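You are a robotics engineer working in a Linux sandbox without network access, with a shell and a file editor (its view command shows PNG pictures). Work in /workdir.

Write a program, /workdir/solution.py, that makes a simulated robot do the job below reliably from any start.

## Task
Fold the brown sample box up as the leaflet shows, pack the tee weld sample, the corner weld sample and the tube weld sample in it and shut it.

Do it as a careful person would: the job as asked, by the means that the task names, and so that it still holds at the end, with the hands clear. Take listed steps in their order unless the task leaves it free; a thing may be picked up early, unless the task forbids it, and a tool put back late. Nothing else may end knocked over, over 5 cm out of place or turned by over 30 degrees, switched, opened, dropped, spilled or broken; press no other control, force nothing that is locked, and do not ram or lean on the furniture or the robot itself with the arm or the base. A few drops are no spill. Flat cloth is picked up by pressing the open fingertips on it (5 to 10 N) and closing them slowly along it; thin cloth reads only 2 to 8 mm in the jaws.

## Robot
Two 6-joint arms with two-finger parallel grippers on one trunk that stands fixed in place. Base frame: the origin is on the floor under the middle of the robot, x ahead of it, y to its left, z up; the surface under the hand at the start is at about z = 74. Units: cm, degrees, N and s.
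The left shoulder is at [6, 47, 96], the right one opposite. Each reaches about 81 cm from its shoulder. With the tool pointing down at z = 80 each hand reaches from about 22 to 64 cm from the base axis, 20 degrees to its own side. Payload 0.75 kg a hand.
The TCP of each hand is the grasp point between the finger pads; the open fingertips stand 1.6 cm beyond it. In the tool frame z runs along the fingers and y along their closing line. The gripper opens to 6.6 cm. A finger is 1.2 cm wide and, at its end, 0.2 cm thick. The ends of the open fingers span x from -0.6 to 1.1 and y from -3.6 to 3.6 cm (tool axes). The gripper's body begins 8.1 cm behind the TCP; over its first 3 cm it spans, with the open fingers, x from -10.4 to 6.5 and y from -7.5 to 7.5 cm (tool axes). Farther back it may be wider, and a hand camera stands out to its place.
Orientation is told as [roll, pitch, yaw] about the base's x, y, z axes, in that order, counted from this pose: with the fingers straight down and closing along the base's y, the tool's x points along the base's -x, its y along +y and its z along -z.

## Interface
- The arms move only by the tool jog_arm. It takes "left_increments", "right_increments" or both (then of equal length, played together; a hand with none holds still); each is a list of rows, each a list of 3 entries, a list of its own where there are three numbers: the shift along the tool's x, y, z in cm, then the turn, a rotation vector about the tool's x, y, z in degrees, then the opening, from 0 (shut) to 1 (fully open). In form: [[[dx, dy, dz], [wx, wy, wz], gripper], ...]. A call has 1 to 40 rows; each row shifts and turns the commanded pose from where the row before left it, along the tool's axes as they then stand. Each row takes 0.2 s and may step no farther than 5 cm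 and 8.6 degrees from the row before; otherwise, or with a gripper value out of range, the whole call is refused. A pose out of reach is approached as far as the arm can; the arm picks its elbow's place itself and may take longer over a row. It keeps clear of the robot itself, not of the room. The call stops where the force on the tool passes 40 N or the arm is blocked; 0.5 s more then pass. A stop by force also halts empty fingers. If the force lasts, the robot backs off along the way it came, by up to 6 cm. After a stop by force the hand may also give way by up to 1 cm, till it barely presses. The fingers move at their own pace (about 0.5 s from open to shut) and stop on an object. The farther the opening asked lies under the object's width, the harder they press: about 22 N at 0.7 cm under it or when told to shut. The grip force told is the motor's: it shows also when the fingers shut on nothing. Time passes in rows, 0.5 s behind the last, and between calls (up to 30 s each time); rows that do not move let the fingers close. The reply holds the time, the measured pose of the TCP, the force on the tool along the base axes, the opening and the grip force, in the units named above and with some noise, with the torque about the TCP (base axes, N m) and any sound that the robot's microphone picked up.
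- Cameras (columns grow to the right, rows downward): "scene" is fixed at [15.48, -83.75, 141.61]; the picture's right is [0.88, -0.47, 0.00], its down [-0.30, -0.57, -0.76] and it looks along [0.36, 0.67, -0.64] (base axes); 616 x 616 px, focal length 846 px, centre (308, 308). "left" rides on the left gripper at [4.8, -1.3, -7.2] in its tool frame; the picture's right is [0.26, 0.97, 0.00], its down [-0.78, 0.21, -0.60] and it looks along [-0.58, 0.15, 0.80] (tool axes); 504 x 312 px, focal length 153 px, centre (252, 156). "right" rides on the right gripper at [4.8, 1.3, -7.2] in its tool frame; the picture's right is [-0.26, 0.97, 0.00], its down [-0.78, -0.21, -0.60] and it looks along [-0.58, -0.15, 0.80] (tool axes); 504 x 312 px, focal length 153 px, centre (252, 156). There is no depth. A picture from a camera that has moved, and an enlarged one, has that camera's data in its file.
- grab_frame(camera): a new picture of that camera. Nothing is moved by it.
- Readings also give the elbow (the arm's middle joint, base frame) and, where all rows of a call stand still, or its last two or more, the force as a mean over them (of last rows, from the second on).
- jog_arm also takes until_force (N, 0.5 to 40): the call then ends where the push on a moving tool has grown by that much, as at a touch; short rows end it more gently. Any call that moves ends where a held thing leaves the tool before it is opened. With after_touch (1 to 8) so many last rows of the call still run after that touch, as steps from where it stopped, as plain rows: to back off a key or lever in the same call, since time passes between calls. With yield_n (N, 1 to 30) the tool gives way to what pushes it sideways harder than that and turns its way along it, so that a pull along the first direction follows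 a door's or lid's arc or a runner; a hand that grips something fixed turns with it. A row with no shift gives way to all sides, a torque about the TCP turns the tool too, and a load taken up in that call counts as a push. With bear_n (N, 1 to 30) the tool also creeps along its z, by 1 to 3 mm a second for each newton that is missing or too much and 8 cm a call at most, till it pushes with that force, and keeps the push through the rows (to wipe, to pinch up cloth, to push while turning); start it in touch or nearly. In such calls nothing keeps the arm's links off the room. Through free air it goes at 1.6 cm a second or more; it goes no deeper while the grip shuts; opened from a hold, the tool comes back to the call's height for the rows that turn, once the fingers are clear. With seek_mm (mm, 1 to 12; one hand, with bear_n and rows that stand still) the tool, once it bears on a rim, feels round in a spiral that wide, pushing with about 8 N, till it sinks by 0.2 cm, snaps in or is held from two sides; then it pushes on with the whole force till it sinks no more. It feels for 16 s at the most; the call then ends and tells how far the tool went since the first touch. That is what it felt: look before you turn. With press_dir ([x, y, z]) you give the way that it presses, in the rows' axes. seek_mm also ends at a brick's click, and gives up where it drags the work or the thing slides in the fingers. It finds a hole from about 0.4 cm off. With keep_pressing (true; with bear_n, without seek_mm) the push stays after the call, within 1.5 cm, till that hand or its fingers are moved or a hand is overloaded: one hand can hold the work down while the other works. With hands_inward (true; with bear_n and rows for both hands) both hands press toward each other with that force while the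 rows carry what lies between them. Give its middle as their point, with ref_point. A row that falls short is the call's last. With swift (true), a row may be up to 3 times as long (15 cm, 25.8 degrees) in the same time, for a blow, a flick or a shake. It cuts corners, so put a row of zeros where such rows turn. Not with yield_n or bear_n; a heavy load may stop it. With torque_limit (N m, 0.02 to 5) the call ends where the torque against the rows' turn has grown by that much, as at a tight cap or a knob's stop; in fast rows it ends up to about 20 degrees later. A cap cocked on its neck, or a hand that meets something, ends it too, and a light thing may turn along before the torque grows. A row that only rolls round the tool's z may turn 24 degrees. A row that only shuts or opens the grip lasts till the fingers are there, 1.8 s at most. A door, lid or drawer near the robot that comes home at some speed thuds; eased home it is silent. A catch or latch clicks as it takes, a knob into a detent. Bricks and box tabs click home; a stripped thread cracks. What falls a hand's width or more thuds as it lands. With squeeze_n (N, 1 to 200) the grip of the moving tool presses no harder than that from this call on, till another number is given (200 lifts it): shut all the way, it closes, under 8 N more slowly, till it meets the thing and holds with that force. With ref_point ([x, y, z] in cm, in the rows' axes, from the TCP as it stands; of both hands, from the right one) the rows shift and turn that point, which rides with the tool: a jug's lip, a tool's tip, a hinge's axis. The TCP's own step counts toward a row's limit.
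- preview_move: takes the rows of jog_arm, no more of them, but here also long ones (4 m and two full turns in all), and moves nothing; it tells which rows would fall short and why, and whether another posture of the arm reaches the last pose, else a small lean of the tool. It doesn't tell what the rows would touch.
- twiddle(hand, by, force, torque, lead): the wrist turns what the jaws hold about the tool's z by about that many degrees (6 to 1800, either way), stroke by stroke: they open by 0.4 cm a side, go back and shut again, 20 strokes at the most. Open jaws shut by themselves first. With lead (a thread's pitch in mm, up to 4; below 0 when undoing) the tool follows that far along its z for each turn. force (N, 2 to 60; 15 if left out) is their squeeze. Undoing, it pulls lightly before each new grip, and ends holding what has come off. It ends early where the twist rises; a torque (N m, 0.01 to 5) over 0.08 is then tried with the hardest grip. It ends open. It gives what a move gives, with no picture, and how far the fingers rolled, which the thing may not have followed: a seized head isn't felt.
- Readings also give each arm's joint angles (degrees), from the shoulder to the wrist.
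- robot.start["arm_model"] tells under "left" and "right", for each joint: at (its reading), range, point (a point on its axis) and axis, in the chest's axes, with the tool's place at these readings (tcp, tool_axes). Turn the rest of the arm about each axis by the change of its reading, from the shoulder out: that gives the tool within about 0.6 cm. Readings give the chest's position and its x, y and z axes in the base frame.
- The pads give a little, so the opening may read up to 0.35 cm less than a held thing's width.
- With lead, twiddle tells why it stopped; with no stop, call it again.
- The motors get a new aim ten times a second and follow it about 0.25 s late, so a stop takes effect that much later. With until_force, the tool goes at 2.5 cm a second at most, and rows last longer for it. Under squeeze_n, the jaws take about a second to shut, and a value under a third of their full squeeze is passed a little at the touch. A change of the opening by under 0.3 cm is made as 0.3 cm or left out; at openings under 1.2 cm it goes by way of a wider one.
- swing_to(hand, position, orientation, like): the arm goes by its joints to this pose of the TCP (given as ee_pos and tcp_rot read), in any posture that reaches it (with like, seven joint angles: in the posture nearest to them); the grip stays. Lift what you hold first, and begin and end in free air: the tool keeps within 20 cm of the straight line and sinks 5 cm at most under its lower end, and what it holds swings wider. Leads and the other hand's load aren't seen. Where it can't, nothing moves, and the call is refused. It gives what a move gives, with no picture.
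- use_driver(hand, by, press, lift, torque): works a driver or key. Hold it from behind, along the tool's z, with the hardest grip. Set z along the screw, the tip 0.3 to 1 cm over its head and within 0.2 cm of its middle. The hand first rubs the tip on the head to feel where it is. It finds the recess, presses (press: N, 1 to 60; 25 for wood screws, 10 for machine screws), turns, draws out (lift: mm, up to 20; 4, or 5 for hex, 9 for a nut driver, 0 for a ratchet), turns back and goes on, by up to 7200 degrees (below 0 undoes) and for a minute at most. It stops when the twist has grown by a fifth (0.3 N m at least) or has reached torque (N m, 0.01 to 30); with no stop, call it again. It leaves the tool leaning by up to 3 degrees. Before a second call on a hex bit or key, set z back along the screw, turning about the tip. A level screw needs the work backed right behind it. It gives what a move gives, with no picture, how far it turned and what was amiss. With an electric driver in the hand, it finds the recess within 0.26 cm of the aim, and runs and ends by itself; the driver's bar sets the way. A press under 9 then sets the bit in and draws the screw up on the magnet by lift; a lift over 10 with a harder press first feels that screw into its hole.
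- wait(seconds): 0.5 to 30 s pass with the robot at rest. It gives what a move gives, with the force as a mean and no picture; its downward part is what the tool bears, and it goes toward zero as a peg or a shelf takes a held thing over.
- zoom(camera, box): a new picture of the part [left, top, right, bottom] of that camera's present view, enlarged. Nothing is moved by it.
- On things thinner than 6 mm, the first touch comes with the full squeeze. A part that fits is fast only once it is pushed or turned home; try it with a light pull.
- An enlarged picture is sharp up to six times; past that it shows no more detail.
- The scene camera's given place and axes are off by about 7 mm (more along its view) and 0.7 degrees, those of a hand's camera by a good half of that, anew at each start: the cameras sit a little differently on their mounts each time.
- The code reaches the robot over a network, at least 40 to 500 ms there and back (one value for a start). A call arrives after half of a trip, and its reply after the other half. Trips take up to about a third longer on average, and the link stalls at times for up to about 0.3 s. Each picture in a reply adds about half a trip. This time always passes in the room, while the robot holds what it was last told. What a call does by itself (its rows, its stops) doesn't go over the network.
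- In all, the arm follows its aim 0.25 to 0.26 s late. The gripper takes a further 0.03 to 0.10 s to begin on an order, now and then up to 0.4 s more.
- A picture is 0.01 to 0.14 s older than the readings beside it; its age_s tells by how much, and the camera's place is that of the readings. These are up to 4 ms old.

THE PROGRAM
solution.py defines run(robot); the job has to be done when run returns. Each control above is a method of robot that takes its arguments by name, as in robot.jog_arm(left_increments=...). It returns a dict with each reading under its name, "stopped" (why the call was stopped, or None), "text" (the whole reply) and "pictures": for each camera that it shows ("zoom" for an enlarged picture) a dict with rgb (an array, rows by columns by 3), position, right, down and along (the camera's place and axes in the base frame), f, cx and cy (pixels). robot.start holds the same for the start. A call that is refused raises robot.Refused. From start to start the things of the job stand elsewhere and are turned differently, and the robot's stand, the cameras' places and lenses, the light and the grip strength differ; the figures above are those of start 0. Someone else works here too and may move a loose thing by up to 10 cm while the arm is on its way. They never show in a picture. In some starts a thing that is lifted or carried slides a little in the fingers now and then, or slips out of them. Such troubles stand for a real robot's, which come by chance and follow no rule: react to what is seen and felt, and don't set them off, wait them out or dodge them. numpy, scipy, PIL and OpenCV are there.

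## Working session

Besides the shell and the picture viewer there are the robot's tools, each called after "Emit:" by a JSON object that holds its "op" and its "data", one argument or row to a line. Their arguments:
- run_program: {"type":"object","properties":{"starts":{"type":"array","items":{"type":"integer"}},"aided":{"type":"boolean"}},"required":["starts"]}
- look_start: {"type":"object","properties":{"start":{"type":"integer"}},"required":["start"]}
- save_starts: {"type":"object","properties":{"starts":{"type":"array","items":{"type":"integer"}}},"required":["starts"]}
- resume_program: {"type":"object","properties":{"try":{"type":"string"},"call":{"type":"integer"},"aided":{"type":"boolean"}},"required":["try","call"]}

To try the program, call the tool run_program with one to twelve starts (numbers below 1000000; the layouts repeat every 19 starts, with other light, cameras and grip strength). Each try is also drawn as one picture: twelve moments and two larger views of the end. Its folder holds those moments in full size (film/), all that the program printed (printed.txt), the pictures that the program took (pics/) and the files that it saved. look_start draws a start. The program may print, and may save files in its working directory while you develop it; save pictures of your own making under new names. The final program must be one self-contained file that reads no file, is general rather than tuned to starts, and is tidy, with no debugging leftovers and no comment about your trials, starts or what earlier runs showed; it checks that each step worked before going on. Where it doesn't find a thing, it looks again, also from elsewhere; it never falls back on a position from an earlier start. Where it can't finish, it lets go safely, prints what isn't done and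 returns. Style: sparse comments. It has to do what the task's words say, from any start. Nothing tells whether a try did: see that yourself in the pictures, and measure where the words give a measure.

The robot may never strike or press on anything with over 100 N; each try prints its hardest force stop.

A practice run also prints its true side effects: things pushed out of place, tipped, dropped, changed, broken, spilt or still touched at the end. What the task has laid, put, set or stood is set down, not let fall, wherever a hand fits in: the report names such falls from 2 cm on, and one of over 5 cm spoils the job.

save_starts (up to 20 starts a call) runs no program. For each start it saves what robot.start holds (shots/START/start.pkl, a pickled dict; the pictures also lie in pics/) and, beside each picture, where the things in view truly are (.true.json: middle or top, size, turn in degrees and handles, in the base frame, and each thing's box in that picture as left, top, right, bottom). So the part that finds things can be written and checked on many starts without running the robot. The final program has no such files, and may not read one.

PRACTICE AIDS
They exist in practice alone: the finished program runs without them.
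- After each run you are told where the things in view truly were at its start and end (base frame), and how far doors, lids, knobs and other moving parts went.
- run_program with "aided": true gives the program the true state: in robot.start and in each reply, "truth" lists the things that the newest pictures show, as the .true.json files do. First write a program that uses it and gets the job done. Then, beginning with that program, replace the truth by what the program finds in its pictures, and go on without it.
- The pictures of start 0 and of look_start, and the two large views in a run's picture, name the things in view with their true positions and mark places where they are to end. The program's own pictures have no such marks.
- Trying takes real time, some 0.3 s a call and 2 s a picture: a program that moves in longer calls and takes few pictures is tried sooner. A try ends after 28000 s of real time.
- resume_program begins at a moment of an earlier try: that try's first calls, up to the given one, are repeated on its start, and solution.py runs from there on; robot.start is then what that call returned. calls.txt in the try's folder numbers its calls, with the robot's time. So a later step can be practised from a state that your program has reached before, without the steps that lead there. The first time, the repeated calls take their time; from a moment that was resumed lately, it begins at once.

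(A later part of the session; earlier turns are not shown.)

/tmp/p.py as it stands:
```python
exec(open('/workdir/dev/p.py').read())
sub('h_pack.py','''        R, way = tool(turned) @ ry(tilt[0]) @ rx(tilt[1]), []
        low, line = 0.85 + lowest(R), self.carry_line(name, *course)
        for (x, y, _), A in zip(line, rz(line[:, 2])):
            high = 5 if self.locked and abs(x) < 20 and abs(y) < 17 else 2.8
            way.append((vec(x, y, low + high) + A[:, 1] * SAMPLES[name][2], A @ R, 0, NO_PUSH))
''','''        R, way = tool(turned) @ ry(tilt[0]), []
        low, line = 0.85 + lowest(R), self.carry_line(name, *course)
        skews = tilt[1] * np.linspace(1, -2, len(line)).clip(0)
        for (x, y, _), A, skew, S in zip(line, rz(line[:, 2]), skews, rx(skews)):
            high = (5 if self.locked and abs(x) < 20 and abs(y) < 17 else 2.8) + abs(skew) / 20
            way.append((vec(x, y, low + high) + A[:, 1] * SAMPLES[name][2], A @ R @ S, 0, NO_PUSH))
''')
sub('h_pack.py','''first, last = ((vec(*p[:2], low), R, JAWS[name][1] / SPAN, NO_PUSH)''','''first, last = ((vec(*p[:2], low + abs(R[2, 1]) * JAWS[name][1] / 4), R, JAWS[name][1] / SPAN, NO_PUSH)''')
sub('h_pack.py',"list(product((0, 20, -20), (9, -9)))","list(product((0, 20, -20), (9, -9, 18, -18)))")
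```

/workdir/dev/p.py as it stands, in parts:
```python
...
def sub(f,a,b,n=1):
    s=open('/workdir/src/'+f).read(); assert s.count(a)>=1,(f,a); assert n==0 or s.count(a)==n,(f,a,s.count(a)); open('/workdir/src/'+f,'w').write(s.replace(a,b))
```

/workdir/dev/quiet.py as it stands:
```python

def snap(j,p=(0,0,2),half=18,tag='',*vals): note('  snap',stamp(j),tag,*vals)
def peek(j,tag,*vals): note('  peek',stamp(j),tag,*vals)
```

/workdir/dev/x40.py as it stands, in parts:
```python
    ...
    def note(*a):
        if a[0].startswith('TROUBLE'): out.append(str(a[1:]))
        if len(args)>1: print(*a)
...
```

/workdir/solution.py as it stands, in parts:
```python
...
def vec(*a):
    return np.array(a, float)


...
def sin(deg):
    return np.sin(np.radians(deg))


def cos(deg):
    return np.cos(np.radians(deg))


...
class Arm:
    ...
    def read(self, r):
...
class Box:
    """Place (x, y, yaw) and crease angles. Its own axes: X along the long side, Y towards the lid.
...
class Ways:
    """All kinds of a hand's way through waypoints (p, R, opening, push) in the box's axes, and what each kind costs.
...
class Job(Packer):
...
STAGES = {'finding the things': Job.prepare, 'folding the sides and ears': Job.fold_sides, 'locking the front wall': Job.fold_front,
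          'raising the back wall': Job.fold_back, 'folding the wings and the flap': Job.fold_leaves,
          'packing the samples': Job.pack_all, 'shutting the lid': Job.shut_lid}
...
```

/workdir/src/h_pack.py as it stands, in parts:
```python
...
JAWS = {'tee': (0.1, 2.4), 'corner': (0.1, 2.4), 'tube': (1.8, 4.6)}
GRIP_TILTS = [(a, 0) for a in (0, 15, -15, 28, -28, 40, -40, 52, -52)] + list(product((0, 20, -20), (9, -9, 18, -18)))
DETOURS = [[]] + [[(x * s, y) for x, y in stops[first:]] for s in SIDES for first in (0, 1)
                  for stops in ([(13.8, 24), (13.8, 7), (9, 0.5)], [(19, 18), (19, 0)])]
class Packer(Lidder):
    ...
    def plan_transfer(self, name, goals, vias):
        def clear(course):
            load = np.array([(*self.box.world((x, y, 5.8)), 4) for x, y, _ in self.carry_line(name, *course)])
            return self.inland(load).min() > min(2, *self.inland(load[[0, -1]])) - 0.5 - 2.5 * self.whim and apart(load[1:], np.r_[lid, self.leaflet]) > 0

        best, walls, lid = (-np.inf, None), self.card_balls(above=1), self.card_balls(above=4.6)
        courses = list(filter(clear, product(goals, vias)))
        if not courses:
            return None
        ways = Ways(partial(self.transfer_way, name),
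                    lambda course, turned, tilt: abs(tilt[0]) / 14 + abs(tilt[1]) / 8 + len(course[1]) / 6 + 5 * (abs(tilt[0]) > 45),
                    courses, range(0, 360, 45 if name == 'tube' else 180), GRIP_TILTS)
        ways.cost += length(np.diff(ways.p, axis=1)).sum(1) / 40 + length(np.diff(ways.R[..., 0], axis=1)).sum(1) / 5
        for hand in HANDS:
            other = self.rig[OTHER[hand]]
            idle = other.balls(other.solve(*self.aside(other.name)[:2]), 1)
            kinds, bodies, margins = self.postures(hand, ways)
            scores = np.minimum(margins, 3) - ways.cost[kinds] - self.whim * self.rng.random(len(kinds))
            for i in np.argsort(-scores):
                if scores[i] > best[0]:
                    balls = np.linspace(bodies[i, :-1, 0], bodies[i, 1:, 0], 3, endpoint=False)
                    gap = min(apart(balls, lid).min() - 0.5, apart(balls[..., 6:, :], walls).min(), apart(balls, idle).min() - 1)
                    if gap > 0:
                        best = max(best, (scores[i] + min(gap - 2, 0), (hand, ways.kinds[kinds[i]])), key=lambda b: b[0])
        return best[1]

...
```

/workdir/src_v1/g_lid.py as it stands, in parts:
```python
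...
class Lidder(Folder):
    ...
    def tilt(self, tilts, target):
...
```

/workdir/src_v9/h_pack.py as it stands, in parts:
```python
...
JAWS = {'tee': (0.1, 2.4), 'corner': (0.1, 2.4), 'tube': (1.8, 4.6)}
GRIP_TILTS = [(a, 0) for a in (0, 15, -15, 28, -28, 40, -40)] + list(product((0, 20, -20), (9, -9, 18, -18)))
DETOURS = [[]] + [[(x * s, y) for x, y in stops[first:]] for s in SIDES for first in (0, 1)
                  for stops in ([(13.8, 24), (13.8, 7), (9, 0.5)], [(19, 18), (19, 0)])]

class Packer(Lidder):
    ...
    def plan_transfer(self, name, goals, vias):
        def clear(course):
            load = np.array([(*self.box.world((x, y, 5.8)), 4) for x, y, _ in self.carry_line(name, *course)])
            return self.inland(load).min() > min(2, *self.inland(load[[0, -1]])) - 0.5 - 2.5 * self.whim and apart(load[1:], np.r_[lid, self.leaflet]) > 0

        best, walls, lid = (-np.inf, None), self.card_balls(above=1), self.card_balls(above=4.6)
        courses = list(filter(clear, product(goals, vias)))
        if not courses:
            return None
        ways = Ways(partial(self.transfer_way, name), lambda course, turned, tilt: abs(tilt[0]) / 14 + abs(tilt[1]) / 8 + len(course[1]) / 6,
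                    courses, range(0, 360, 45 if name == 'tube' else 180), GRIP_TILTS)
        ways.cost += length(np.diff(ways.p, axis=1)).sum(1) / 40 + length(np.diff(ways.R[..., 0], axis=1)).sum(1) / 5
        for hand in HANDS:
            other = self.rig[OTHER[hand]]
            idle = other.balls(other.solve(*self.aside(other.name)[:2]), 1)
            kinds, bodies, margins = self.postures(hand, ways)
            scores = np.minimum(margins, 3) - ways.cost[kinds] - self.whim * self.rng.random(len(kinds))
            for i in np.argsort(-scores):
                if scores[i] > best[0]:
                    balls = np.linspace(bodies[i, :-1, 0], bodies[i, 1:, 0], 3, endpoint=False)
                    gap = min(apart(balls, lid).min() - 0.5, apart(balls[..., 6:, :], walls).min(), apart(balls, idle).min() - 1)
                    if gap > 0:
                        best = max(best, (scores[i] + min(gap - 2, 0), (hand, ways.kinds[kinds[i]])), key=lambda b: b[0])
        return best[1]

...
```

```bash
cd /workdir && cat dev/dbg.py; cat dev/ends.py; cat dev/inside.py; grep -n "transfer" runs/111_start230/log.txt | head; cat dev/p.py
```

```text
import pickle, base64, zlib, time, traceback
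np.set_printoptions(precision=2,suppress=True,linewidth=200)
_log=open('log.txt','w'); _G={'spy':None,'v':None}
def note(*a):
    _log.write(' '.join(str(round(float(x),2)) if isinstance(x,(float,np.floating)) else str(x) for x in a).replace('np.float64','').replace('\n',' ')+'\n'); _log.flush()
def tparse(r):
    t=r.get('truth',[]); t=t['things'] if isinstance(t,dict) else t
    return {x['name'].replace('brown sample box ','').replace('brown sample box','box'):x for x in t}
SHORT={'left side':('ls',('side',-1)),'right side':('rs',('side',1)),'left front ear':('lfe',('front ear',-1)),'right front ear':('rfe',('front ear',1)),'left back ear':('lbe',('back ear',-1)),'right back ear':('rbe',('back ear',1)),'front wall':('fw','front'),'wall top':('wt','top'),'inner wall':('iw','inner'),'back wall':('bw','back'),'lid':('lid','lid'),'left lid wing':('lw',('wing',-1)),'right lid wing':('rw',('wing',1)),'lid flap':('fl','flap')}
def angs(j,T,box=None):
    box=box or j.box; out=[]
    for k,(s,n) in SHORT.items():
        e=box.angles[n]+(box.angles['base'] if n=='back' else 0); t=T[k]['now'] if k in T else None
        if n in j.locked and (t is None or abs(t-e)<15) or j.locked and 'ear' in k and (t is None or abs(t-e)<15): continue
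        if abs(e)>1 or t is not None and abs(t)>1: out.append(f"{s}={e:.0f}"+(f"/{t:.0f}" if t is not None else ''))
    if box.angles['base']>1: out.append(f"base={box.angles['base']:.0f}")
    out.append(str(box.place.round(1)))
    if 'box' in T: d=box.place-[*T['box']['centre'][:2],T['box']['yaw']]; d[2]=wrap(d[2]); out.append('err'+str(d.round(1))+(f" TILT {T['box']['tilt']}" if T['box']['tilt'] else ''))
    return ' '.join(out)
class Spy:
    def __init__(s,robot,n=0): s._r=robot; s.n=n; s.start=robot.start; s.Refused=robot.Refused; s.clock=0; s.T={}; s.aided='truth' in robot.start; _G['spy']=s; s.t0=time.time()
    def __getattr__(s,k):
        f=getattr(s._r,k)
        def g(**kw):
            r=f(**kw); s.n+=1; s.clock=r.get('clock',s.clock)
            if k=='grab_frame': _G['md5']=hashlib.md5(np.ascontiguousarray(r['pictures'][kw['camera']]['rgb']).tobytes()).hexdigest()
            if k in('jog_arm','wait','swing_to'): s.T={}
            else: s.T.update(tparse(r))
            for l in r['text'].split('\n'):
                if any(w in l.lower() for w in ('click','thud','sound','heard','crack')): note('  SOUND',l[:150])
            if k=='jog_arm':
                if r['stopped']: note('  STOP',s.n,r['stopped'][:120])
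                for l in r['text'].split('\n'):
                    if any(w in l for w in ('short','clear','reach','itself')): note('  TEXT',s.n,l[:200])
            return r
        return g
def stamp(j): return f'#{j.robot.n} t={j.robot.clock:.0f}'
def snap(j,p=(0,0,2),half=18,tag='',*vals):
    if not j.box: return
    v=_G['v']; P=j.box.world(p); u,w=v.project(P); s=half*v.f/((P-v.eye)@v.axes[:,2])
    s=min(s,307); u=np.clip(u,s,616-s); w=np.clip(w,s,616-s)
    j.robot.zoom(camera='scene',box=[int(u-s),int(w-s),int(u+s),int(w+s)]); note('  snap',stamp(j),tag,*vals,angs(j,j.robot.T))
def peek(j,tag,*vals):
    if j.robot.aided: snap(j,(0,2,2),18,tag,*vals)
    else: note('  peek',stamp(j),tag,*vals)
def looked(j,views,box,matched,missed,wide): note('  look',stamp(j),'WIDE'*wide,f'{matched}/{missed}',angs(j,j.robot.T,box))
def spotted(j,views,found):
    T=j.robot.T; out=[]
    for k,p in found.items():
        t=T.get(k+' weld sample'); out.append(f'{k} {p.round(1)}'+(' err'+str((p-[*t['centre'][:2],t['yaw']]).round(1)) if t else ''))
    note('  spotted',stamp(j),*out)
def _plain(o):
    if isinstance(o,dict): return {k:_plain(v) for k,v in o.items()}
    if isinstance(o,list): return [_plain(v) for v in o]
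    if isinstance(o,tuple): return tuple(_plain(v) for v in o)
    if type(o).__name__ in ('Box','Arm'): return ('@',type(o).__name__,_plain(o.__dict__))
    return o
def _rich(o):
    if isinstance(o,dict): return {k:_rich(v) for k,v in o.items()}
    if isinstance(o,list): return [_rich(v) for v in o]
    if isinstance(o,tuple) and len(o)==3 and isinstance(o[0],str) and o[0]=='@':
        x=globals()[o[1]].__new__(globals()[o[1]]); x.__dict__.update(_rich(o[2])); return x
    if isinstance(o,tuple): return tuple(_rich(v) for v in o)
    return o
class Enough(Exception): pass
import hashlib
_view,_relook=Bench.view,Bench.relook
def _v(j,camera):
    v=_view(j,camera); _G.setdefault('views',[]).append(dict(cam=camera,md5=_G['md5'],eye=v.eye,axes=v.axes,f=v.f,centre=v.centre,q=getattr(v,'q',None))); return v
def _r(j,hoped=()):
    _G['views']=[]; d=dict(n=j.robot.n,box=_plain(j.box),hoped=dict(hoped),doubts=list(j.doubts),locked=list(j.locked),arms={h:(a.q+a.offset,a.gap) for h,a in j.rig.arms.items()},shoulders={h:a.shoulder for h,a in j.rig.arms.items()},table=j.table,by=traceback.extract_stack()[-2].name)
    try: return _relook(j,hoped)
    finally:
        d.update(views=_G['views'],found=_plain(j.box),truth=dict(j.robot.T))
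        with open('looks.pkl','ab') as f: pickle.dump(d,f)
Bench.view,Bench.relook=_v,_r
def save(j,name):
    d={k:v for k,v in j.__dict__.items() if k not in('robot','rig','sightings','rng')}
    pickle.dump(dict(job=_plain(d),arms=_plain(j.rig.arms),n=j.robot.n,scene=_G['pic'],stage=_G['stage']),open(f'ck_{name}.pkl','wb'))
    note('CHECKPOINT',name,stamp(j),f'real {time.time()-j.robot.t0:.0f}')
    if name==UNTIL: raise Enough
def run(robot):
    if STATE is None or robot.start.get('clock',0)<1:
        j=Job(Spy(robot)); _G['pic']={**robot.start['pictures']['scene'],'rgb':np.zeros((4,4,3),np.uint8)}; first=0
    else:
        d=min((pickle.loads(zlib.decompress(base64.b64decode(x))) for x in STATE),key=lambda d:sum(length(d['arms'][h][2]['told'][0]-robot.start[h+'_ee_pos']) for h in HANDS)); j=Job.__new__(Job); j.__dict__.update(_rich(d['job'])); j.robot=Spy(robot,d['n']); j.rng=np.random.default_rng(0); j.sightings=[]; j.surveyed=[]
        j.press=7; j.rig=Rig.__new__(Rig); j.rig.robot=j.robot; j.rig.arms=_rich(d['arms']); j.rig.heard=''; j.rig.carrying=None; j.rig.adrift=False; j.rig.take(robot.start); _G['pic']=d['scene']; first=d['stage']
    _G['v']=View(_G['pic'])
    try:
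        if 'experiment' in globals(): return experiment(j)
        for i,(name,stage) in list(enumerate(STAGES.items()))[first:]:
            _G['stage']=i; stage(j); _G['stage']=i+1; save(j,stage.__name__)
        note('DONE',stamp(j))
    except Enough: pass
    except Trouble as e:
        note('GAVE UP',e); snap(j)
    except Exception:
        note('CRASH',traceback.format_exc()[-900:])
import sys,glob,json,numpy as np
from PIL import Image,ImageDraw
run=sys.argv[1]; ds=sorted(glob.glob(f'/workdir/runs/{run}_*'))
def crop(f,P,half,size):
    c=json.load(open(f[:-4]+'.json')); c=c.get('camera',c) if not 'position' in c else c
    A=np.array([c['right'],c['down'],c['along']]); d=A@(np.array(P)-c['position']); u=c['cx']+c['f']*d[0]/d[2]; v=c['cy']+c['f']*d[1]/d[2]; s=half*c['f']/d[2]
    return Image.open(f).convert('RGB').crop((int(u-s),int(v-s),int(u+s),int(v+s))).resize((size,size),Image.LANCZOS)
S=250; W=Image.new('RGB',(6*S,S*((len(ds)+2)//3))); D=ImageDraw.Draw(W)
for i,d in enumerate(ds):
    sc=sorted(glob.glob(d+'/pics/*_scene.png'),key=lambda f:int(f.split('/')[-1].split('_')[0]))
    n=int(sc[-3].split('/')[-1].split('_')[0])
    hands=[f for f in sorted(glob.glob(d+'/pics/*.png'),key=lambda f:int(f.split('/')[-1].split('_')[0])) if 'scene' not in f and int(f.split('/')[-1].split('_')[0])<n-2]
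    im=Image.open(hands[-1]).convert('RGB'); a=im.crop((96,0,408,312)).resize((S,S),Image.LANCZOS)
    b=crop(sc[-1],(35,-1,76),15,S)
    x,y=(i%3)*2*S,(i//3)*S; W.paste(a,(x,y)); W.paste(b,(x+S,y)); D.text((x+3,y+2),d.split('start')[-1],fill=(255,255,0))
W.save('/tmp/m.png')
import sys,glob,json,numpy as np
from PIL import Image,ImageDraw
ds=[d for a in sys.argv[1:] for d in sorted(glob.glob(f'/workdir/runs/{a}*'))]
num=lambda f:int(f.split('/')[-1].split('_')[0])
P=np.array([34.5,-1.5,75])
def cam(f):
    c=json.load(open(f[:-4]+'.json')); A=np.array([c['right'],c['down'],c['along']]); d=A@(P-c['position'])
    return c['cx']+c['f']*d[0]/d[2],c['cy']+c['f']*d[1]/d[2],c['f']/d[2]
S=250; W=Image.new('RGB',(6*S,S*((len(ds)+1)//2))); D=ImageDraw.Draw(W)
for i,d in enumerate(ds):
    fs=sorted(glob.glob(d+'/pics/*.png'),key=num); sc=[f for f in fs if 'scene' in f]; k=fs.index(sc[-3])
    for j,f in enumerate(fs[k-2:k+1]):
        u,v,s=cam(f); s=abs(s)*14
        W.paste(Image.open(f).convert('RGB').crop((int(u-s),int(v-s),int(u+s),int(v+s))).resize((S,S),Image.LANCZOS),(((i%2)*3+j)*S,(i//2)*S))
    D.text(((i%2)*3*S+3,(i//2)*S+2),d.split('start')[-1],fill=(255,255,0))
W.save('/tmp/m.png')
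16:transfer tee ('left', ((((-24.744039070459454), (9.83509647841442), (44.6962059196818)), []), 0, (-15, 0)))
208:transfer tee ('left', (((-5, 0.3, 90), []), 0, (-15, 0)))
220:transfer corner ('left', (((0, 0.3, 90), [(-13.8, 7), (-9, 0.5)]), 180, (0, 0)))
232:transfer tube ('right', (((5, 0.3, 0), []), 180, (-28, 0)))
import re
def sub(f,a,b,n=1):
    s=open('/workdir/src/'+f).read(); assert s.count(a)>=1,(f,a); assert n==0 or s.count(a)==n,(f,a,s.count(a)); open('/workdir/src/'+f,'w').write(s.replace(a,b))
```

```bash
cd /workdir && cat > /tmp/p7.py <<'EOF'
exec(open('/workdir/dev/p.py').read())
sub('h_pack.py', "(0, 15, -15, 28, -28, 40, -40, 52, -52)] + list(product((0, 20, -20), (9, -9, 18, -18)))\n", "(0, 15, -15, 28, -28, 40, -40)] + list(product((0, 20, -20), (9, -9, 18, -18)))\nSTEEP_TILTS = [(52, 0), (-52, 0)]\n")
sub('h_pack.py', """        ways = Ways(partial(self.transfer_way, name),
                    lambda course, turned, tilt: abs(tilt[0]) / 14 + abs(tilt[1]) / 8 + len(course[1]) / 6 + 5 * (abs(tilt[0]) > 45),
                    courses, range(0, 360, 45 if name == 'tube' else 180), GRIP_TILTS)
""", """        ways = Ways(partial(self.transfer_way, name), lambda course, turned, tilt: abs(tilt[0]) / 14 + abs(tilt[1]) / 8 + len(course[1]) / 6,
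                    courses, range(0, 360, 45 if name == 'tube' else 180), GRIP_TILTS + STEEP_TILTS * (self.whim > 1))
""")
EOF
python3 /tmp/p7.py && cat > dev/j1.py <<'EOF'

# the belief about the box is jolted; the first move of each sample uses the steep grip
_rng=np.random.default_rng()
def jolt(j,tag):
    a,far=_rng.uniform(0,360),_rng.uniform(4,10); d=vec(far*cos(a),far*sin(a),_rng.uniform(-10,10))
    note('JOLT',tag,d.round(1)); j.box=Box(j.box.place+d,j.box.angles)
_ft,_cw=Job.find_things,Job.clear_the_way
def _a(j): _ft(j); jolt(j,'found')
def _b(j): _cw(j); jolt(j,'cleared')
Job.find_things,Job.clear_the_way=_a,_b
def _wrap(name):
    f=STAGES[name]
    def g(j): jolt(j,name); f(j)
    g.__name__=f.__name__; STAGES[name]=g
_wrap('folding the sides and ears')
_pr=Job.plan_rest
def _p(j,name,swept,liking):
    global GRIP_TILTS
    keep,GRIP_TILTS=GRIP_TILTS,STEEP_TILTS
    try: c=_pr(j,name,swept,liking) if j.whim==0 else None
    finally: GRIP_TILTS=keep
    return c or _pr(j,name,swept,liking)
Job.plan_rest=_p
_iw=Job.in_the_way
Job.in_the_way=lambda j,name,swept:_iw(j,name,swept) or (name=='tube' and name not in j.handled and j.whim<1)
EOF
cat dev/quiet.py dev/j1.py > /tmp/x.py && dev/mk.sh sides "" /tmp/x.py && tail -3 solution.py
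```

```text
Job.in_the_way=lambda j,name,swept:_iw(j,name,swept) or (name=='tube' and name not in j.handled and j.whim<1)
UNTIL='sides'
STATE=None
```

Emit:
{"op": "run_program", "data": {
  "starts": [249,250,251,252,264,265],
  "aided": true
}}

```text
start 249: the program ran to its end; ended at 329 s after 184 calls; force stops 0; side effects: lab box is still touched; picture: runs/114_start249/film.png
truly, at the start (base frame, cm): brown sample box middle [44.4, -2.5, 74.1], turned -20.0 degrees; tee weld sample middle [24.0, 7.6, 75.0], turned 24.0 degrees; brown sample box inside top [44.5, -2.4, 74.3], turned -20.0 degrees; corner weld sample middle [35.1, 26.5, 75.0], turned 74.0 degrees; tube weld sample middle [64.9, -13.8, 75.0], turned -152.0 degrees; brown sample box left lid wing middle [40.0, 15.0, 74.1], turned to 0.0 degrees (shut 90.0, open 0.0); brown sample box left front ear middle [31.4, -6.1, 74.1], turned to -0.0 degrees (shut 90.0, open 0.0); brown sample box inner wall middle [40.4, -14.0, 74.1], turned to 0.0 degrees (shut 90.0, open 0.0); brown sample box wall top middle [41.1, -11.9, 74.1], turned to -0.0 degrees (shut 90.0, open 0.0); brown sample box left back ear middle [36.5, 8.3, 74.1], turned to 0.0 degrees (shut 90.0, open 0.0); brown sample box front wall middle [41.9, -9.7, 74.1], turned to -0.0 degrees (shut 90.0, open 0.0); brown sample box left side middle [34.0, 1.2, 74.1], turned to 0.0 degrees (shut 90.0, open 0.0); brown sample box lid flap middle [51.6, 17.6, 74.1], turned to 0.0 degrees (shut 90.0, open 0.0); brown sample box lid middle [49.4, 11.4, 74.1], turned to -0.0 degrees (shut 90.0, open 0.0); brown sample box back wall middle [47.0, 4.7, 74.1], turned to -0.0 degrees (shut 90.0, open 0.0); brown sample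 box right front ear middle [52.3, -13.5, 74.1], turned to -0.0 degrees (shut 90.0, open 0.0)
truly, at the end (base frame, cm): brown sample box middle [38.9, -6.2, 74.1], turned -39.0 degrees; tee weld sample middle [24.6, 15.0, 75.0], turned 25.0 degrees; brown sample box inside top [39.0, -6.1, 74.3], turned -39.0 degrees; corner weld sample middle [35.1, 26.5, 75.0], turned 74.0 degrees; tube weld sample middle [60.3, -21.9, 75.0], turned -149.0 degrees; brown sample box right side middle [46.3, -12.2, 76.1], turned to 79.1 degrees (shut 90.0, open 0.0); brown sample box left side middle [31.8, -0.6, 76.1], turned to 92.4 degrees (shut 90.0, open 0.0); brown sample box right front ear middle [42.3, -18.7, 75.9], turned to -22.4 degrees (shut 90.0, open 0.0); brown sample box right back ear middle [51.6, -7.0, 75.9], turned to -22.4 degrees (shut 90.0, open 0.0); brown sample box front wall middle [34.1, -12.2, 74.2], turned to 0.0 degrees (shut 90.0, open 0.0); brown sample box left back ear middle [35.3, 5.8, 76.1], turned to -34.5 degrees (shut 90.0, open 0.0); brown sample box back wall middle [43.6, -0.3, 74.1], turned to 0.1 degrees (shut 90.0, open 0.0); brown sample box left front ear middle [26.1, -5.4, 76.1], turned to -34.5 degrees (shut 90.0, open 0.0); brown sample box wall top middle [32.7, -14.0, 74.2], turned to -0.0 degrees (shut 90.0, open 0.0); brown sample box inner wall middle [31.2, -15.7, 74.2], turned to -0.0 degrees (shut 90.0, open 0.0); brown sample box right lid wing middle [56.1, -0.9, 74.2], turned to 0.2 degrees (shut 90.0, open 0.0)
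truly, parts that move: brown sample box left lid wing turns from 90 (shut) to 0 (open) degrees: 0 at the start, 0 to 0.2 on the way, 0.1 at the end; brown sample box left front ear turns from 90 (shut) to 0 (open) degrees: -0 at the start, -66.8 to 0.1 on the way, -34.5 at the end; brown sample box inner wall turns from 90 (shut) to 0 (open) degrees: 0 at the start, 0 to 0 on the way, -0 at the end; brown sample box wall top turns from 90 (shut) to 0 (open) degrees: -0 at the start, -0 to -0 on the way, -0 at the end; brown sample box left back ear turns from 90 (shut) to 0 (open) degrees: 0 at the start, -66.7 to 0.3 on the way, -34.5 at the end; brown sample box front wall turns from 90 (shut) to 0 (open) degrees: -0 at the start, -0 to 0.1 on the way, 0 at the end; brown sample box left side turns from 90 (shut) to 0 (open) degrees: 0 at the start, 0 to 156.2 on the way, 92.4 at the end; brown sample box lid flap turns from 90 (shut) to 0 (open) degrees: 0 at the start, 0 to 0.2 on the way, 0.2 at the end
Trouble in trying to bring the box within reach: the blank has moved.
Trouble in trying to fold a side up: the blank has moved.

start 250: the program ran to its end; ended at 282 s after 158 calls; force stops 0; side effects: lab box is still touched; picture: runs/114_start250/film.png
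truly, at the start (base frame, cm): brown sample box middle [37.2, 5.8, 74.1], turned -56.0 degrees; tee weld sample middle [22.3, 22.8, 75.0], turned -1.0 degrees; brown sample box inside top [37.3, 5.9, 74.3], turned -56.0 degrees; corner weld sample middle [28.0, 33.6, 75.0], turned 73.0 degrees; tube weld sample middle [55.1, -1.7, 75.0], turned -70.0 degrees; brown sample box inner wall middle [27.1, -1.0, 74.1], turned to 0.0 degrees (shut 90.0, open 0.0); brown sample box wall top middle [29.0, 0.3, 74.1], turned to -0.0 degrees (shut 90.0, open 0.0); brown sample box front wall middle [30.9, 1.6, 74.1], turned to -0.0 degrees (shut 90.0, open 0.0); brown sample box right front ear middle [37.0, -7.7, 74.1], turned to -0.0 degrees (shut 90.0, open 0.0); brown sample box left front ear middle [24.5, 10.7, 74.1], turned to -0.0 degrees (shut 90.0, open 0.0); brown sample box right side middle [43.4, -3.4, 74.1], turned to 0.0 degrees (shut 90.0, open 0.0); brown sample box left side middle [30.9, 15.0, 74.1], turned to 0.0 degrees (shut 90.0, open 0.0); brown sample box back wall middle [43.5, 10.1, 74.1], turned to -0.0 degrees (shut 90.0, open 0.0); brown sample box right back ear middle [49.6, 0.9, 74.1], turned to 0.0 degrees (shut 90.0, open 0.0); brown sample box left back ear middle [37.2, 19.2, 74.1], turned to 0.0 degrees (shut 90.0, open 0.0); brown sample box left lid wing middle [43.9, 22.6, 74.1], turned to 0.0 degrees (shut 90.0, open 0.0)
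truly, at the end (base frame, cm): brown sample box middle [38.1, -5.3, 74.1], turned -46.0 degrees; tee weld sample middle [22.3, 22.8, 75.0], turned -1.0 degrees; brown sample box inside top [38.2, -5.2, 74.3], turned -46.0 degrees; corner weld sample middle [28.0, 33.6, 75.0], turned 73.0 degrees; tube weld sample middle [54.2, -18.0, 75.0], turned -70.0 degrees; brown sample box right side middle [44.4, -11.9, 76.1], turned to 92.4 degrees (shut 90.0, open 0.0); brown sample box left side middle [31.7, 1.4, 76.1], turned to 87.3 degrees (shut 90.0, open 0.0); brown sample box front wall middle [32.6, -10.6, 74.2], turned to 0.1 degrees (shut 90.0, open 0.0); brown sample box back wall middle [43.6, 0.0, 74.1], turned to 0.2 degrees (shut 90.0, open 0.0); brown sample box right front ear middle [40.1, -17.9, 76.1], turned to -35.4 degrees (shut 90.0, open 0.0); brown sample box wall top middle [31.0, -12.2, 74.2], turned to -0.0 degrees (shut 90.0, open 0.0); brown sample box left back ear middle [36.2, 7.2, 76.0], turned to -30.7 degrees (shut 90.0, open 0.0); brown sample box right back ear middle [50.4, -7.9, 76.1], turned to -35.4 degrees (shut 90.0, open 0.0); brown sample box left front ear middle [25.5, -2.8, 76.0], turned to -30.7 degrees (shut 90.0, open 0.0); brown sample box inner wall middle [29.3, -13.7, 74.2], turned to -0.0 degrees (shut 90.0, open 0.0); brown sample box lid middle [48.8, 4.9, 74.2], turned to -0.1 degrees (shut 90.0, open 0.0)
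truly, parts that move: brown sample box inner wall turns from 90 (shut) to 0 (open) degrees: 0 at the start, 0 to 0 on the way, -0 at the end; brown sample box wall top turns from 90 (shut) to 0 (open) degrees: -0 at the start, -0 to -0 on the way, -0 at the end; brown sample box front wall turns from 90 (shut) to 0 (open) degrees: -0 at the start, -0 to 0.3 on the way, 0.1 at the end; brown sample box right front ear turns from 90 (shut) to 0 (open) degrees: -0 at the start, -65.8 to 0.2 on the way, -35.4 at the end; brown sample box left front ear turns from 90 (shut) to 0 (open) degrees: -0 at the start, -59.5 to 0.3 on the way, -30.7 at the end; brown sample box right side turns from 90 (shut) to 0 (open) degrees: 0 at the start, 0 to 156.2 on the way, 92.4 at the end; brown sample box left side turns from 90 (shut) to 0 (open) degrees: 0 at the start, 0 to 155.4 on the way, 87.3 at the end; brown sample box back wall turns from 90 (shut) to 0 (open) degrees: -0 at the start, -0 to 0.4 on the way, 0.2 at the end
Trouble in trying to bring the box within reach: the blank has moved.
Trouble in trying to fold a side up: the blank has moved.

start 251: the program ran to its end; ended at 391 s after 248 calls; force stops 0; side effects: lab box is still touched; picture: runs/114_start251/film.png
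truly, at the start (base frame, cm): brown sample box middle [45.5, 8.6, 74.1], turned 157.0 degrees; tee weld sample middle [31.3, 31.0, 75.0], turned 63.0 degrees; brown sample box inside top [45.4, 8.5, 74.3], turned 157.0 degrees; corner weld sample middle [28.4, 18.1, 75.0], turned 101.0 degrees; tube weld sample middle [48.2, -16.7, 75.0], turned -86.0 degrees; brown sample box right lid wing middle [30.3, -1.2, 74.1], turned to 0.0 degrees (shut 90.0, open 0.0); brown sample box lid middle [39.7, -4.9, 74.1], turned to -0.0 degrees (shut 90.0, open 0.0); brown sample box lid flap middle [37.1, -11.1, 74.1], turned to 0.0 degrees (shut 90.0, open 0.0); brown sample box back wall middle [42.5, 1.6, 74.1], turned to -0.0 degrees (shut 90.0, open 0.0); sample box leaflet middle [58.8, 41.5, 87.3], turned -24.0 degrees; brown sample box right back ear middle [32.3, 6.0, 74.1], turned to 0.0 degrees (shut 90.0, open 0.0); brown sample box left lid wing middle [48.9, -9.1, 74.1], turned to 0.0 degrees (shut 90.0, open 0.0); brown sample box right side middle [35.3, 13.0, 74.1], turned to 0.0 degrees (shut 90.0, open 0.0); brown sample box left back ear middle [52.7, -2.7, 74.1], turned to 0.0 degrees (shut 90.0, open 0.0); brown sample box right front ear middle [38.3, 20.1, 74.1], turned to -0.0 degrees (shut 90.0, open 0.0); brown sample box inner wall middle [50.3, 19.8, 74.1], turned to 0.0 degrees (shut 90.0, open 0.0)
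truly, at the end (base frame, cm): brown sample box middle [36.9, -5.6, 74.1], turned -45.0 degrees; tee weld sample middle [31.3, 31.0, 75.0], turned 63.0 degrees; brown sample box inside top [37.0, -5.5, 74.3], turned -45.0 degrees; corner weld sample middle [30.3, 39.7, 75.0], turned 102.0 degrees; tube weld sample middle [52.2, -22.9, 75.0], turned -88.0 degrees; brown sample box right side middle [43.5, -12.2, 76.1], turned to 85.2 degrees (shut 90.0, open 0.0); brown sample box left side middle [30.5, 0.8, 76.1], turned to 92.1 degrees (shut 90.0, open 0.0); brown sample box front wall middle [31.5, -11.0, 74.2], turned to 0.2 degrees (shut 90.0, open 0.0); brown sample box back wall middle [42.3, -0.2, 74.1], turned to 0.2 degrees (shut 90.0, open 0.0); brown sample box right front ear middle [38.3, -17.9, 76.0], turned to -9.8 degrees (shut 90.0, open 0.0); brown sample box left front ear middle [24.3, -3.3, 76.1], turned to -36.6 degrees (shut 90.0, open 0.0); brown sample box wall top middle [29.9, -12.6, 74.2], turned to -0.0 degrees (shut 90.0, open 0.0); brown sample box right back ear middle [49.1, -7.1, 76.0], turned to -9.8 degrees (shut 90.0, open 0.0); brown sample box left back ear middle [34.5, 6.8, 76.1], turned to -36.6 degrees (shut 90.0, open 0.0); brown sample box inner wall middle [28.3, -14.2, 74.2], turned to -0.0 degrees (shut 90.0, open 0.0); brown sample box lid middle [47.3, 4.8, 74.2], turned to -0.2 degrees (shut 90.0, open 0.0)
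truly, parts that move: brown sample box right lid wing turns from 90 (shut) to 0 (open) degrees: 0 at the start, 0 to 0.4 on the way, 0.4 at the end; brown sample box lid turns from 90 (shut) to 0 (open) degrees: -0 at the start, -0.2 to 0.1 on the way, -0.2 at the end; brown sample box lid flap turns from 90 (shut) to 0 (open) degrees: 0 at the start, 0 to 0.4 on the way, 0.4 at the end; brown sample box back wall turns from 90 (shut) to 0 (open) degrees: -0 at the start, -0.1 to 0.3 on the way, 0.2 at the end; brown sample box right back ear turns from 90 (shut) to 0 (open) degrees: 0 at the start, -26.2 to 0.6 on the way, -9.8 at the end; brown sample box left lid wing turns from 90 (shut) to 0 (open) degrees: 0 at the start, 0 to 0.5 on the way, 0.5 at the end; brown sample box right side turns from 90 (shut) to 0 (open) degrees: 0 at the start, -0.1 to 145.6 on the way, 85.2 at the end; brown sample box left back ear turns from 90 (shut) to 0 (open) degrees: 0 at the start, -70.2 to 0.2 on the way, -36.6 at the end
Trouble in trying to bring the box within reach: the blank has moved.
Trouble in trying to fold a side up: the blank has moved.

start 252: the program ran to its end; ended at 320 s after 160 calls; force stops 0; side effects: lab box is still touched; picture: runs/114_start252/film.png
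truly, at the start (base frame, cm): brown sample box middle [47.7, 6.0, 74.1], turned -35.0 degrees; tee weld sample middle [26.9, 12.7, 75.0], turned -14.0 degrees; brown sample box inside top [47.8, 6.1, 74.3], turned -35.0 degrees; corner weld sample middle [32.5, 22.8, 75.0], turned 52.0 degrees; tube weld sample middle [54.0, -20.4, 75.0], turned -80.0 degrees; brown sample box inner wall middle [40.8, -4.0, 74.1], turned to 0.0 degrees (shut 90.0, open 0.0); brown sample box wall top middle [42.1, -2.1, 74.1], turned to -0.0 degrees (shut 90.0, open 0.0); brown sample box front wall middle [43.4, -0.3, 74.1], turned to -0.0 degrees (shut 90.0, open 0.0); brown sample box left front ear middle [34.2, 6.0, 74.1], turned to -0.0 degrees (shut 90.0, open 0.0); brown sample box left side middle [38.6, 12.4, 74.1], turned to 0.0 degrees (shut 90.0, open 0.0); brown sample box right front ear middle [52.4, -6.7, 74.1], turned to -0.0 degrees (shut 90.0, open 0.0); brown sample box left back ear middle [42.9, 18.5, 74.1], turned to 0.0 degrees (shut 90.0, open 0.0); brown sample box left lid wing middle [48.0, 24.1, 74.1], turned to 0.0 degrees (shut 90.0, open 0.0); brown sample box right side middle [56.8, -0.3, 74.1], turned to 0.0 degrees (shut 90.0, open 0.0); brown sample box back wall middle [52.1, 12.3, 74.1], turned to -0.0 degrees (shut 90.0, open 0.0); brown sample box lid middle [56.1, 18.1, 74.1], turned to -0.0 degrees (shut 90.0, open 0.0)
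truly, at the end (base frame, cm): brown sample box middle [37.5, -5.9, 74.1], turned -42.0 degrees; tee weld sample middle [26.9, 12.7, 75.0], turned -14.0 degrees; brown sample box inside top [37.6, -5.8, 74.3], turned -42.0 degrees; corner weld sample middle [32.5, 22.8, 75.0], turned 52.0 degrees; tube weld sample middle [55.0, -19.6, 75.0], turned -80.0 degrees; brown sample box right side middle [44.2, -12.1, 76.1], turned to 90.9 degrees (shut 90.0, open 0.0); brown sample box left side middle [30.9, 0.2, 76.1], turned to 94.6 degrees (shut 90.0, open 0.0); brown sample box front wall middle [32.3, -11.5, 74.2], turned to 0.0 degrees (shut 90.0, open 0.0); brown sample box back wall middle [42.6, -0.3, 74.1], turned to 0.2 degrees (shut 90.0, open 0.0); brown sample box right front ear middle [40.3, -18.4, 76.1], turned to -35.6 degrees (shut 90.0, open 0.0); brown sample box left front ear middle [24.9, -4.0, 76.2], turned to -41.7 degrees (shut 90.0, open 0.0); brown sample box wall top middle [30.8, -13.2, 74.2], turned to -0.0 degrees (shut 90.0, open 0.0); brown sample box left back ear middle [34.5, 6.3, 76.2], turned to -41.7 degrees (shut 90.0, open 0.0); brown sample box right back ear middle [50.0, -7.7, 76.1], turned to -35.6 degrees (shut 90.0, open 0.0); brown sample box inner wall middle [29.3, -14.9, 74.2], turned to -0.0 degrees (shut 90.0, open 0.0); brown sample box lid middle [47.4, 4.9, 74.2], turned to -0.0 degrees (shut 90.0, open 0.0)
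truly, parts that move: brown sample box inner wall turns from 90 (shut) to 0 (open) degrees: 0 at the start, 0 to 0 on the way, -0 at the end; brown sample box wall top turns from 90 (shut) to 0 (open) degrees: -0 at the start, -0 to -0 on the way, -0 at the end; brown sample box front wall turns from 90 (shut) to 0 (open) degrees: -0 at the start, -0 to 0.1 on the way, 0 at the end; brown sample box left front ear turns from 90 (shut) to 0 (open) degrees: -0 at the start, -73.8 to 0.2 on the way, -41.7 at the end; brown sample box left side turns from 90 (shut) to 0 (open) degrees: 0 at the start, 0 to 159.1 on the way, 94.6 at the end; brown sample box right front ear turns from 90 (shut) to 0 (open) degrees: -0 at the start, -72.2 to 0.2 on the way, -35.6 at the end; brown sample box left back ear turns from 90 (shut) to 0 (open) degrees: 0 at the start, -73.8 to 0.4 on the way, -41.7 at the end; brown sample box left lid wing turns from 90 (shut) to 0 (open) degrees: 0 at the start, 0 to 0.3 on the way, 0.3 at the end
Trouble in trying to bring the box within reach: the blank has moved.
Trouble in trying to fold a side up: the blank has moved.

start 264: the program ran to its end; ended at 257 s after 151 calls; force stops 0; side effects: lab box is still touched; picture: runs/114_start264/film.png
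truly, at the start (base frame, cm): brown sample box middle [41.0, 4.3, 74.1], turned -63.0 degrees; tee weld sample middle [35.3, 31.4, 75.0], turned -142.0 degrees; brown sample box inside top [41.2, 4.4, 74.3], turned -63.0 degrees; corner weld sample middle [29.1, 25.3, 75.0], turned -23.0 degrees; tube weld sample middle [61.0, -7.0, 75.0], turned 22.0 degrees; sample box leaflet middle [57.4, 48.3, 87.3], turned -51.0 degrees; brown sample box left back ear middle [42.7, 17.6, 74.1], turned to 0.0 degrees (shut 90.0, open 0.0); brown sample box inner wall middle [30.2, -1.2, 74.1], turned to 0.0 degrees (shut 90.0, open 0.0); brown sample box wall top middle [32.2, -0.2, 74.1], turned to -0.0 degrees (shut 90.0, open 0.0); brown sample box front wall middle [34.2, 0.9, 74.1], turned to -0.0 degrees (shut 90.0, open 0.0); brown sample box left lid wing middle [49.8, 20.1, 74.1], turned to 0.0 degrees (shut 90.0, open 0.0); brown sample box left side middle [36.0, 14.2, 74.1], turned to 0.0 degrees (shut 90.0, open 0.0); brown sample box right front ear middle [39.2, -9.1, 74.1], turned to -0.0 degrees (shut 90.0, open 0.0); brown sample box left front ear middle [29.1, 10.7, 74.1], turned to -0.0 degrees (shut 90.0, open 0.0); brown sample box right side middle [46.1, -5.6, 74.1], turned to 0.0 degrees (shut 90.0, open 0.0); brown sample box back wall middle [47.8, 7.8, 74.1], turned to -0.0 degrees (shut 90.0, open 0.0)
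truly, at the end (base frame, cm): brown sample box middle [38.6, -5.6, 74.1], turned -46.0 degrees; tee weld sample middle [35.3, 31.4, 75.0], turned -142.0 degrees; brown sample box inside top [38.7, -5.5, 74.3], turned -46.0 degrees; corner weld sample middle [29.1, 25.3, 75.0], turned -23.0 degrees; tube weld sample middle [57.8, -16.4, 75.0], turned 20.0 degrees; brown sample box right side middle [45.1, -12.4, 76.1], turned to 84.3 degrees (shut 90.0, open 0.0); brown sample box left side middle [32.4, 0.9, 76.1], turned to 94.6 degrees (shut 90.0, open 0.0); brown sample box front wall middle [33.1, -10.9, 74.2], turned to 0.9 degrees (shut 90.0, open 0.0); brown sample box back wall middle [44.1, -0.3, 74.2], turned to 0.4 degrees (shut 90.0, open 0.0); brown sample box right front ear middle [39.9, -18.0, 76.0], turned to -12.3 degrees (shut 90.0, open 0.0); brown sample box right back ear middle [50.8, -7.5, 76.0], turned to -12.3 degrees (shut 90.0, open 0.0); brown sample box left front ear middle [26.1, -2.9, 76.2], turned to -40.8 degrees (shut 90.0, open 0.0); brown sample box left back ear middle [36.4, 6.8, 76.2], turned to -40.8 degrees (shut 90.0, open 0.0); brown sample box wall top middle [31.5, -12.5, 74.2], turned to -0.0 degrees (shut 90.0, open 0.0); brown sample box inner wall middle [29.8, -14.0, 74.3], turned to -0.0 degrees (shut 90.0, open 0.0); brown sample box lid middle [49.2, 4.6, 74.2], turned to -0.3 degrees (shut 90.0, open 0.0)
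truly, parts that move: brown sample box left back ear turns from 90 (shut) to 0 (open) degrees: 0 at the start, -72.2 to 0.2 on the way, -40.8 at the end; brown sample box inner wall turns from 90 (shut) to 0 (open) degrees: 0 at the start, 0 to 0 on the way, -0 at the end; brown sample box wall top turns from 90 (shut) to 0 (open) degrees: -0 at the start, -0 to -0 on the way, -0 at the end; brown sample box front wall turns from 90 (shut) to 0 (open) degrees: -0 at the start, -0 to 0.9 on the way, 0.9 at the end; brown sample box left lid wing turns from 90 (shut) to 0 (open) degrees: 0 at the start, 0 to 0.4 on the way, 0.4 at the end; brown sample box left side turns from 90 (shut) to 0 (open) degrees: 0 at the start, 0 to 158.8 on the way, 94.6 at the end; brown sample box right front ear turns from 90 (shut) to 0 (open) degrees: -0 at the start, -30.6 to 0.2 on the way, -12.3 at the end; brown sample box left front ear turns from 90 (shut) to 0 (open) degrees: -0 at the start, -72.3 to 0.2 on the way, -40.8 at the end
Trouble in trying to bring the box within reach: the blank has moved.
Trouble in trying to fold a side up: the blank has moved.

start 265: the program ran to its end; ended at 297 s after 180 calls; force stops 0; side effects: lab box is still touched; picture: runs/114_start265/film.png
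truly, at the start (base frame, cm): brown sample box middle [45.4, 10.1, 74.1], turned -32.0 degrees; tee weld sample middle [32.9, 24.6, 75.0], turned -150.0 degrees; brown sample box inside top [45.5, 10.3, 74.3], turned -32.0 degrees; corner weld sample middle [36.7, 33.1, 75.0], turned -38.0 degrees; tube weld sample middle [59.5, -7.3, 75.0], turned 172.0 degrees; brown sample box inner wall middle [38.9, -0.2, 74.1], turned to 0.0 degrees (shut 90.0, open 0.0); brown sample box wall top middle [40.1, 1.7, 74.1], turned to -0.0 degrees (shut 90.0, open 0.0); brown sample box front wall middle [41.4, 3.7, 74.1], turned to -0.0 degrees (shut 90.0, open 0.0); brown sample box left front ear middle [31.9, 9.5, 74.1], turned to -0.0 degrees (shut 90.0, open 0.0); brown sample box right front ear middle [50.7, -2.3, 74.1], turned to -0.0 degrees (shut 90.0, open 0.0); brown sample box left side middle [36.0, 16.1, 74.1], turned to 0.0 degrees (shut 90.0, open 0.0); brown sample box left lid wing middle [44.9, 28.2, 74.1], turned to 0.0 degrees (shut 90.0, open 0.0); brown sample box right side middle [54.8, 4.2, 74.1], turned to 0.0 degrees (shut 90.0, open 0.0); brown sample box left back ear middle [40.1, 22.4, 74.1], turned to 0.0 degrees (shut 90.0, open 0.0); brown sample box back wall middle [49.5, 16.6, 74.1], turned to -0.0 degrees (shut 90.0, open 0.0); brown sample box lid flap middle [56.8, 28.2, 74.1], turned to 0.0 degrees (shut 90.0, open 0.0)
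truly, at the end (base frame, cm): brown sample box middle [40.4, -4.9, 74.1], turned -49.0 degrees; tee weld sample middle [28.1, 29.8, 75.0], turned -149.0 degrees; brown sample box inside top [40.5, -4.8, 74.3], turned -49.0 degrees; corner weld sample middle [36.7, 33.1, 75.0], turned -38.0 degrees; tube weld sample middle [60.2, -14.6, 75.0], turned 171.0 degrees; brown sample box right side middle [46.4, -11.9, 76.1], turned to 88.5 degrees (shut 90.0, open 0.0); brown sample box left side middle [34.5, 1.9, 76.1], turned to 93.0 degrees (shut 90.0, open 0.0); brown sample box front wall middle [34.6, -9.9, 74.1], turned to -0.1 degrees (shut 90.0, open 0.0); brown sample box back wall middle [46.2, 0.0, 74.2], turned to 0.2 degrees (shut 90.0, open 0.0); brown sample box right front ear middle [41.6, -17.7, 76.1], turned to -31.6 degrees (shut 90.0, open 0.0); brown sample box wall top middle [32.9, -11.4, 74.1], turned to -0.0 degrees (shut 90.0, open 0.0); brown sample box left back ear middle [39.0, 7.6, 76.2], turned to -38.6 degrees (shut 90.0, open 0.0); brown sample box right back ear middle [52.6, -8.1, 76.0], turned to -31.6 degrees (shut 90.0, open 0.0); brown sample box left front ear middle [28.1, -1.6, 76.2], turned to -38.6 degrees (shut 90.0, open 0.0); brown sample box inner wall middle [31.2, -12.8, 74.1], turned to -0.0 degrees (shut 90.0, open 0.0); brown sample box lid middle [51.6, 4.6, 74.2], turned to -0.1 degrees (shut 90.0, open 0.0)
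truly, parts that move: brown sample box inner wall turns from 90 (shut) to 0 (open) degrees: 0 at the start, 0 to 0 on the way, -0 at the end; brown sample box wall top turns from 90 (shut) to 0 (open) degrees: -0 at the start, -0 to -0 on the way, -0 at the end; brown sample box front wall turns from 90 (shut) to 0 (open) degrees: -0 at the start, -0.1 to 0.2 on the way, -0.1 at the end; brown sample box left front ear turns from 90 (shut) to 0 (open) degrees: -0 at the start, -73.4 to 0.1 on the way, -38.6 at the end; brown sample box right front ear turns from 90 (shut) to 0 (open) degrees: -0 at the start, -55.5 to 0.1 on the way, -31.6 at the end; brown sample box left side turns from 90 (shut) to 0 (open) degrees: 0 at the start, 0 to 159.1 on the way, 93 at the end; brown sample box left lid wing turns from 90 (shut) to 0 (open) degrees: 0 at the start, 0 to 0.5 on the way, 0.5 at the end; brown sample box right side turns from 90 (shut) to 0 (open) degrees: 0 at the start, 0 to 154.3 on the way, 88.5 at the end
Trouble in trying to bring the box within reach: the blank has moved.
Trouble in trying to fold a side up: the blank has moved.
```

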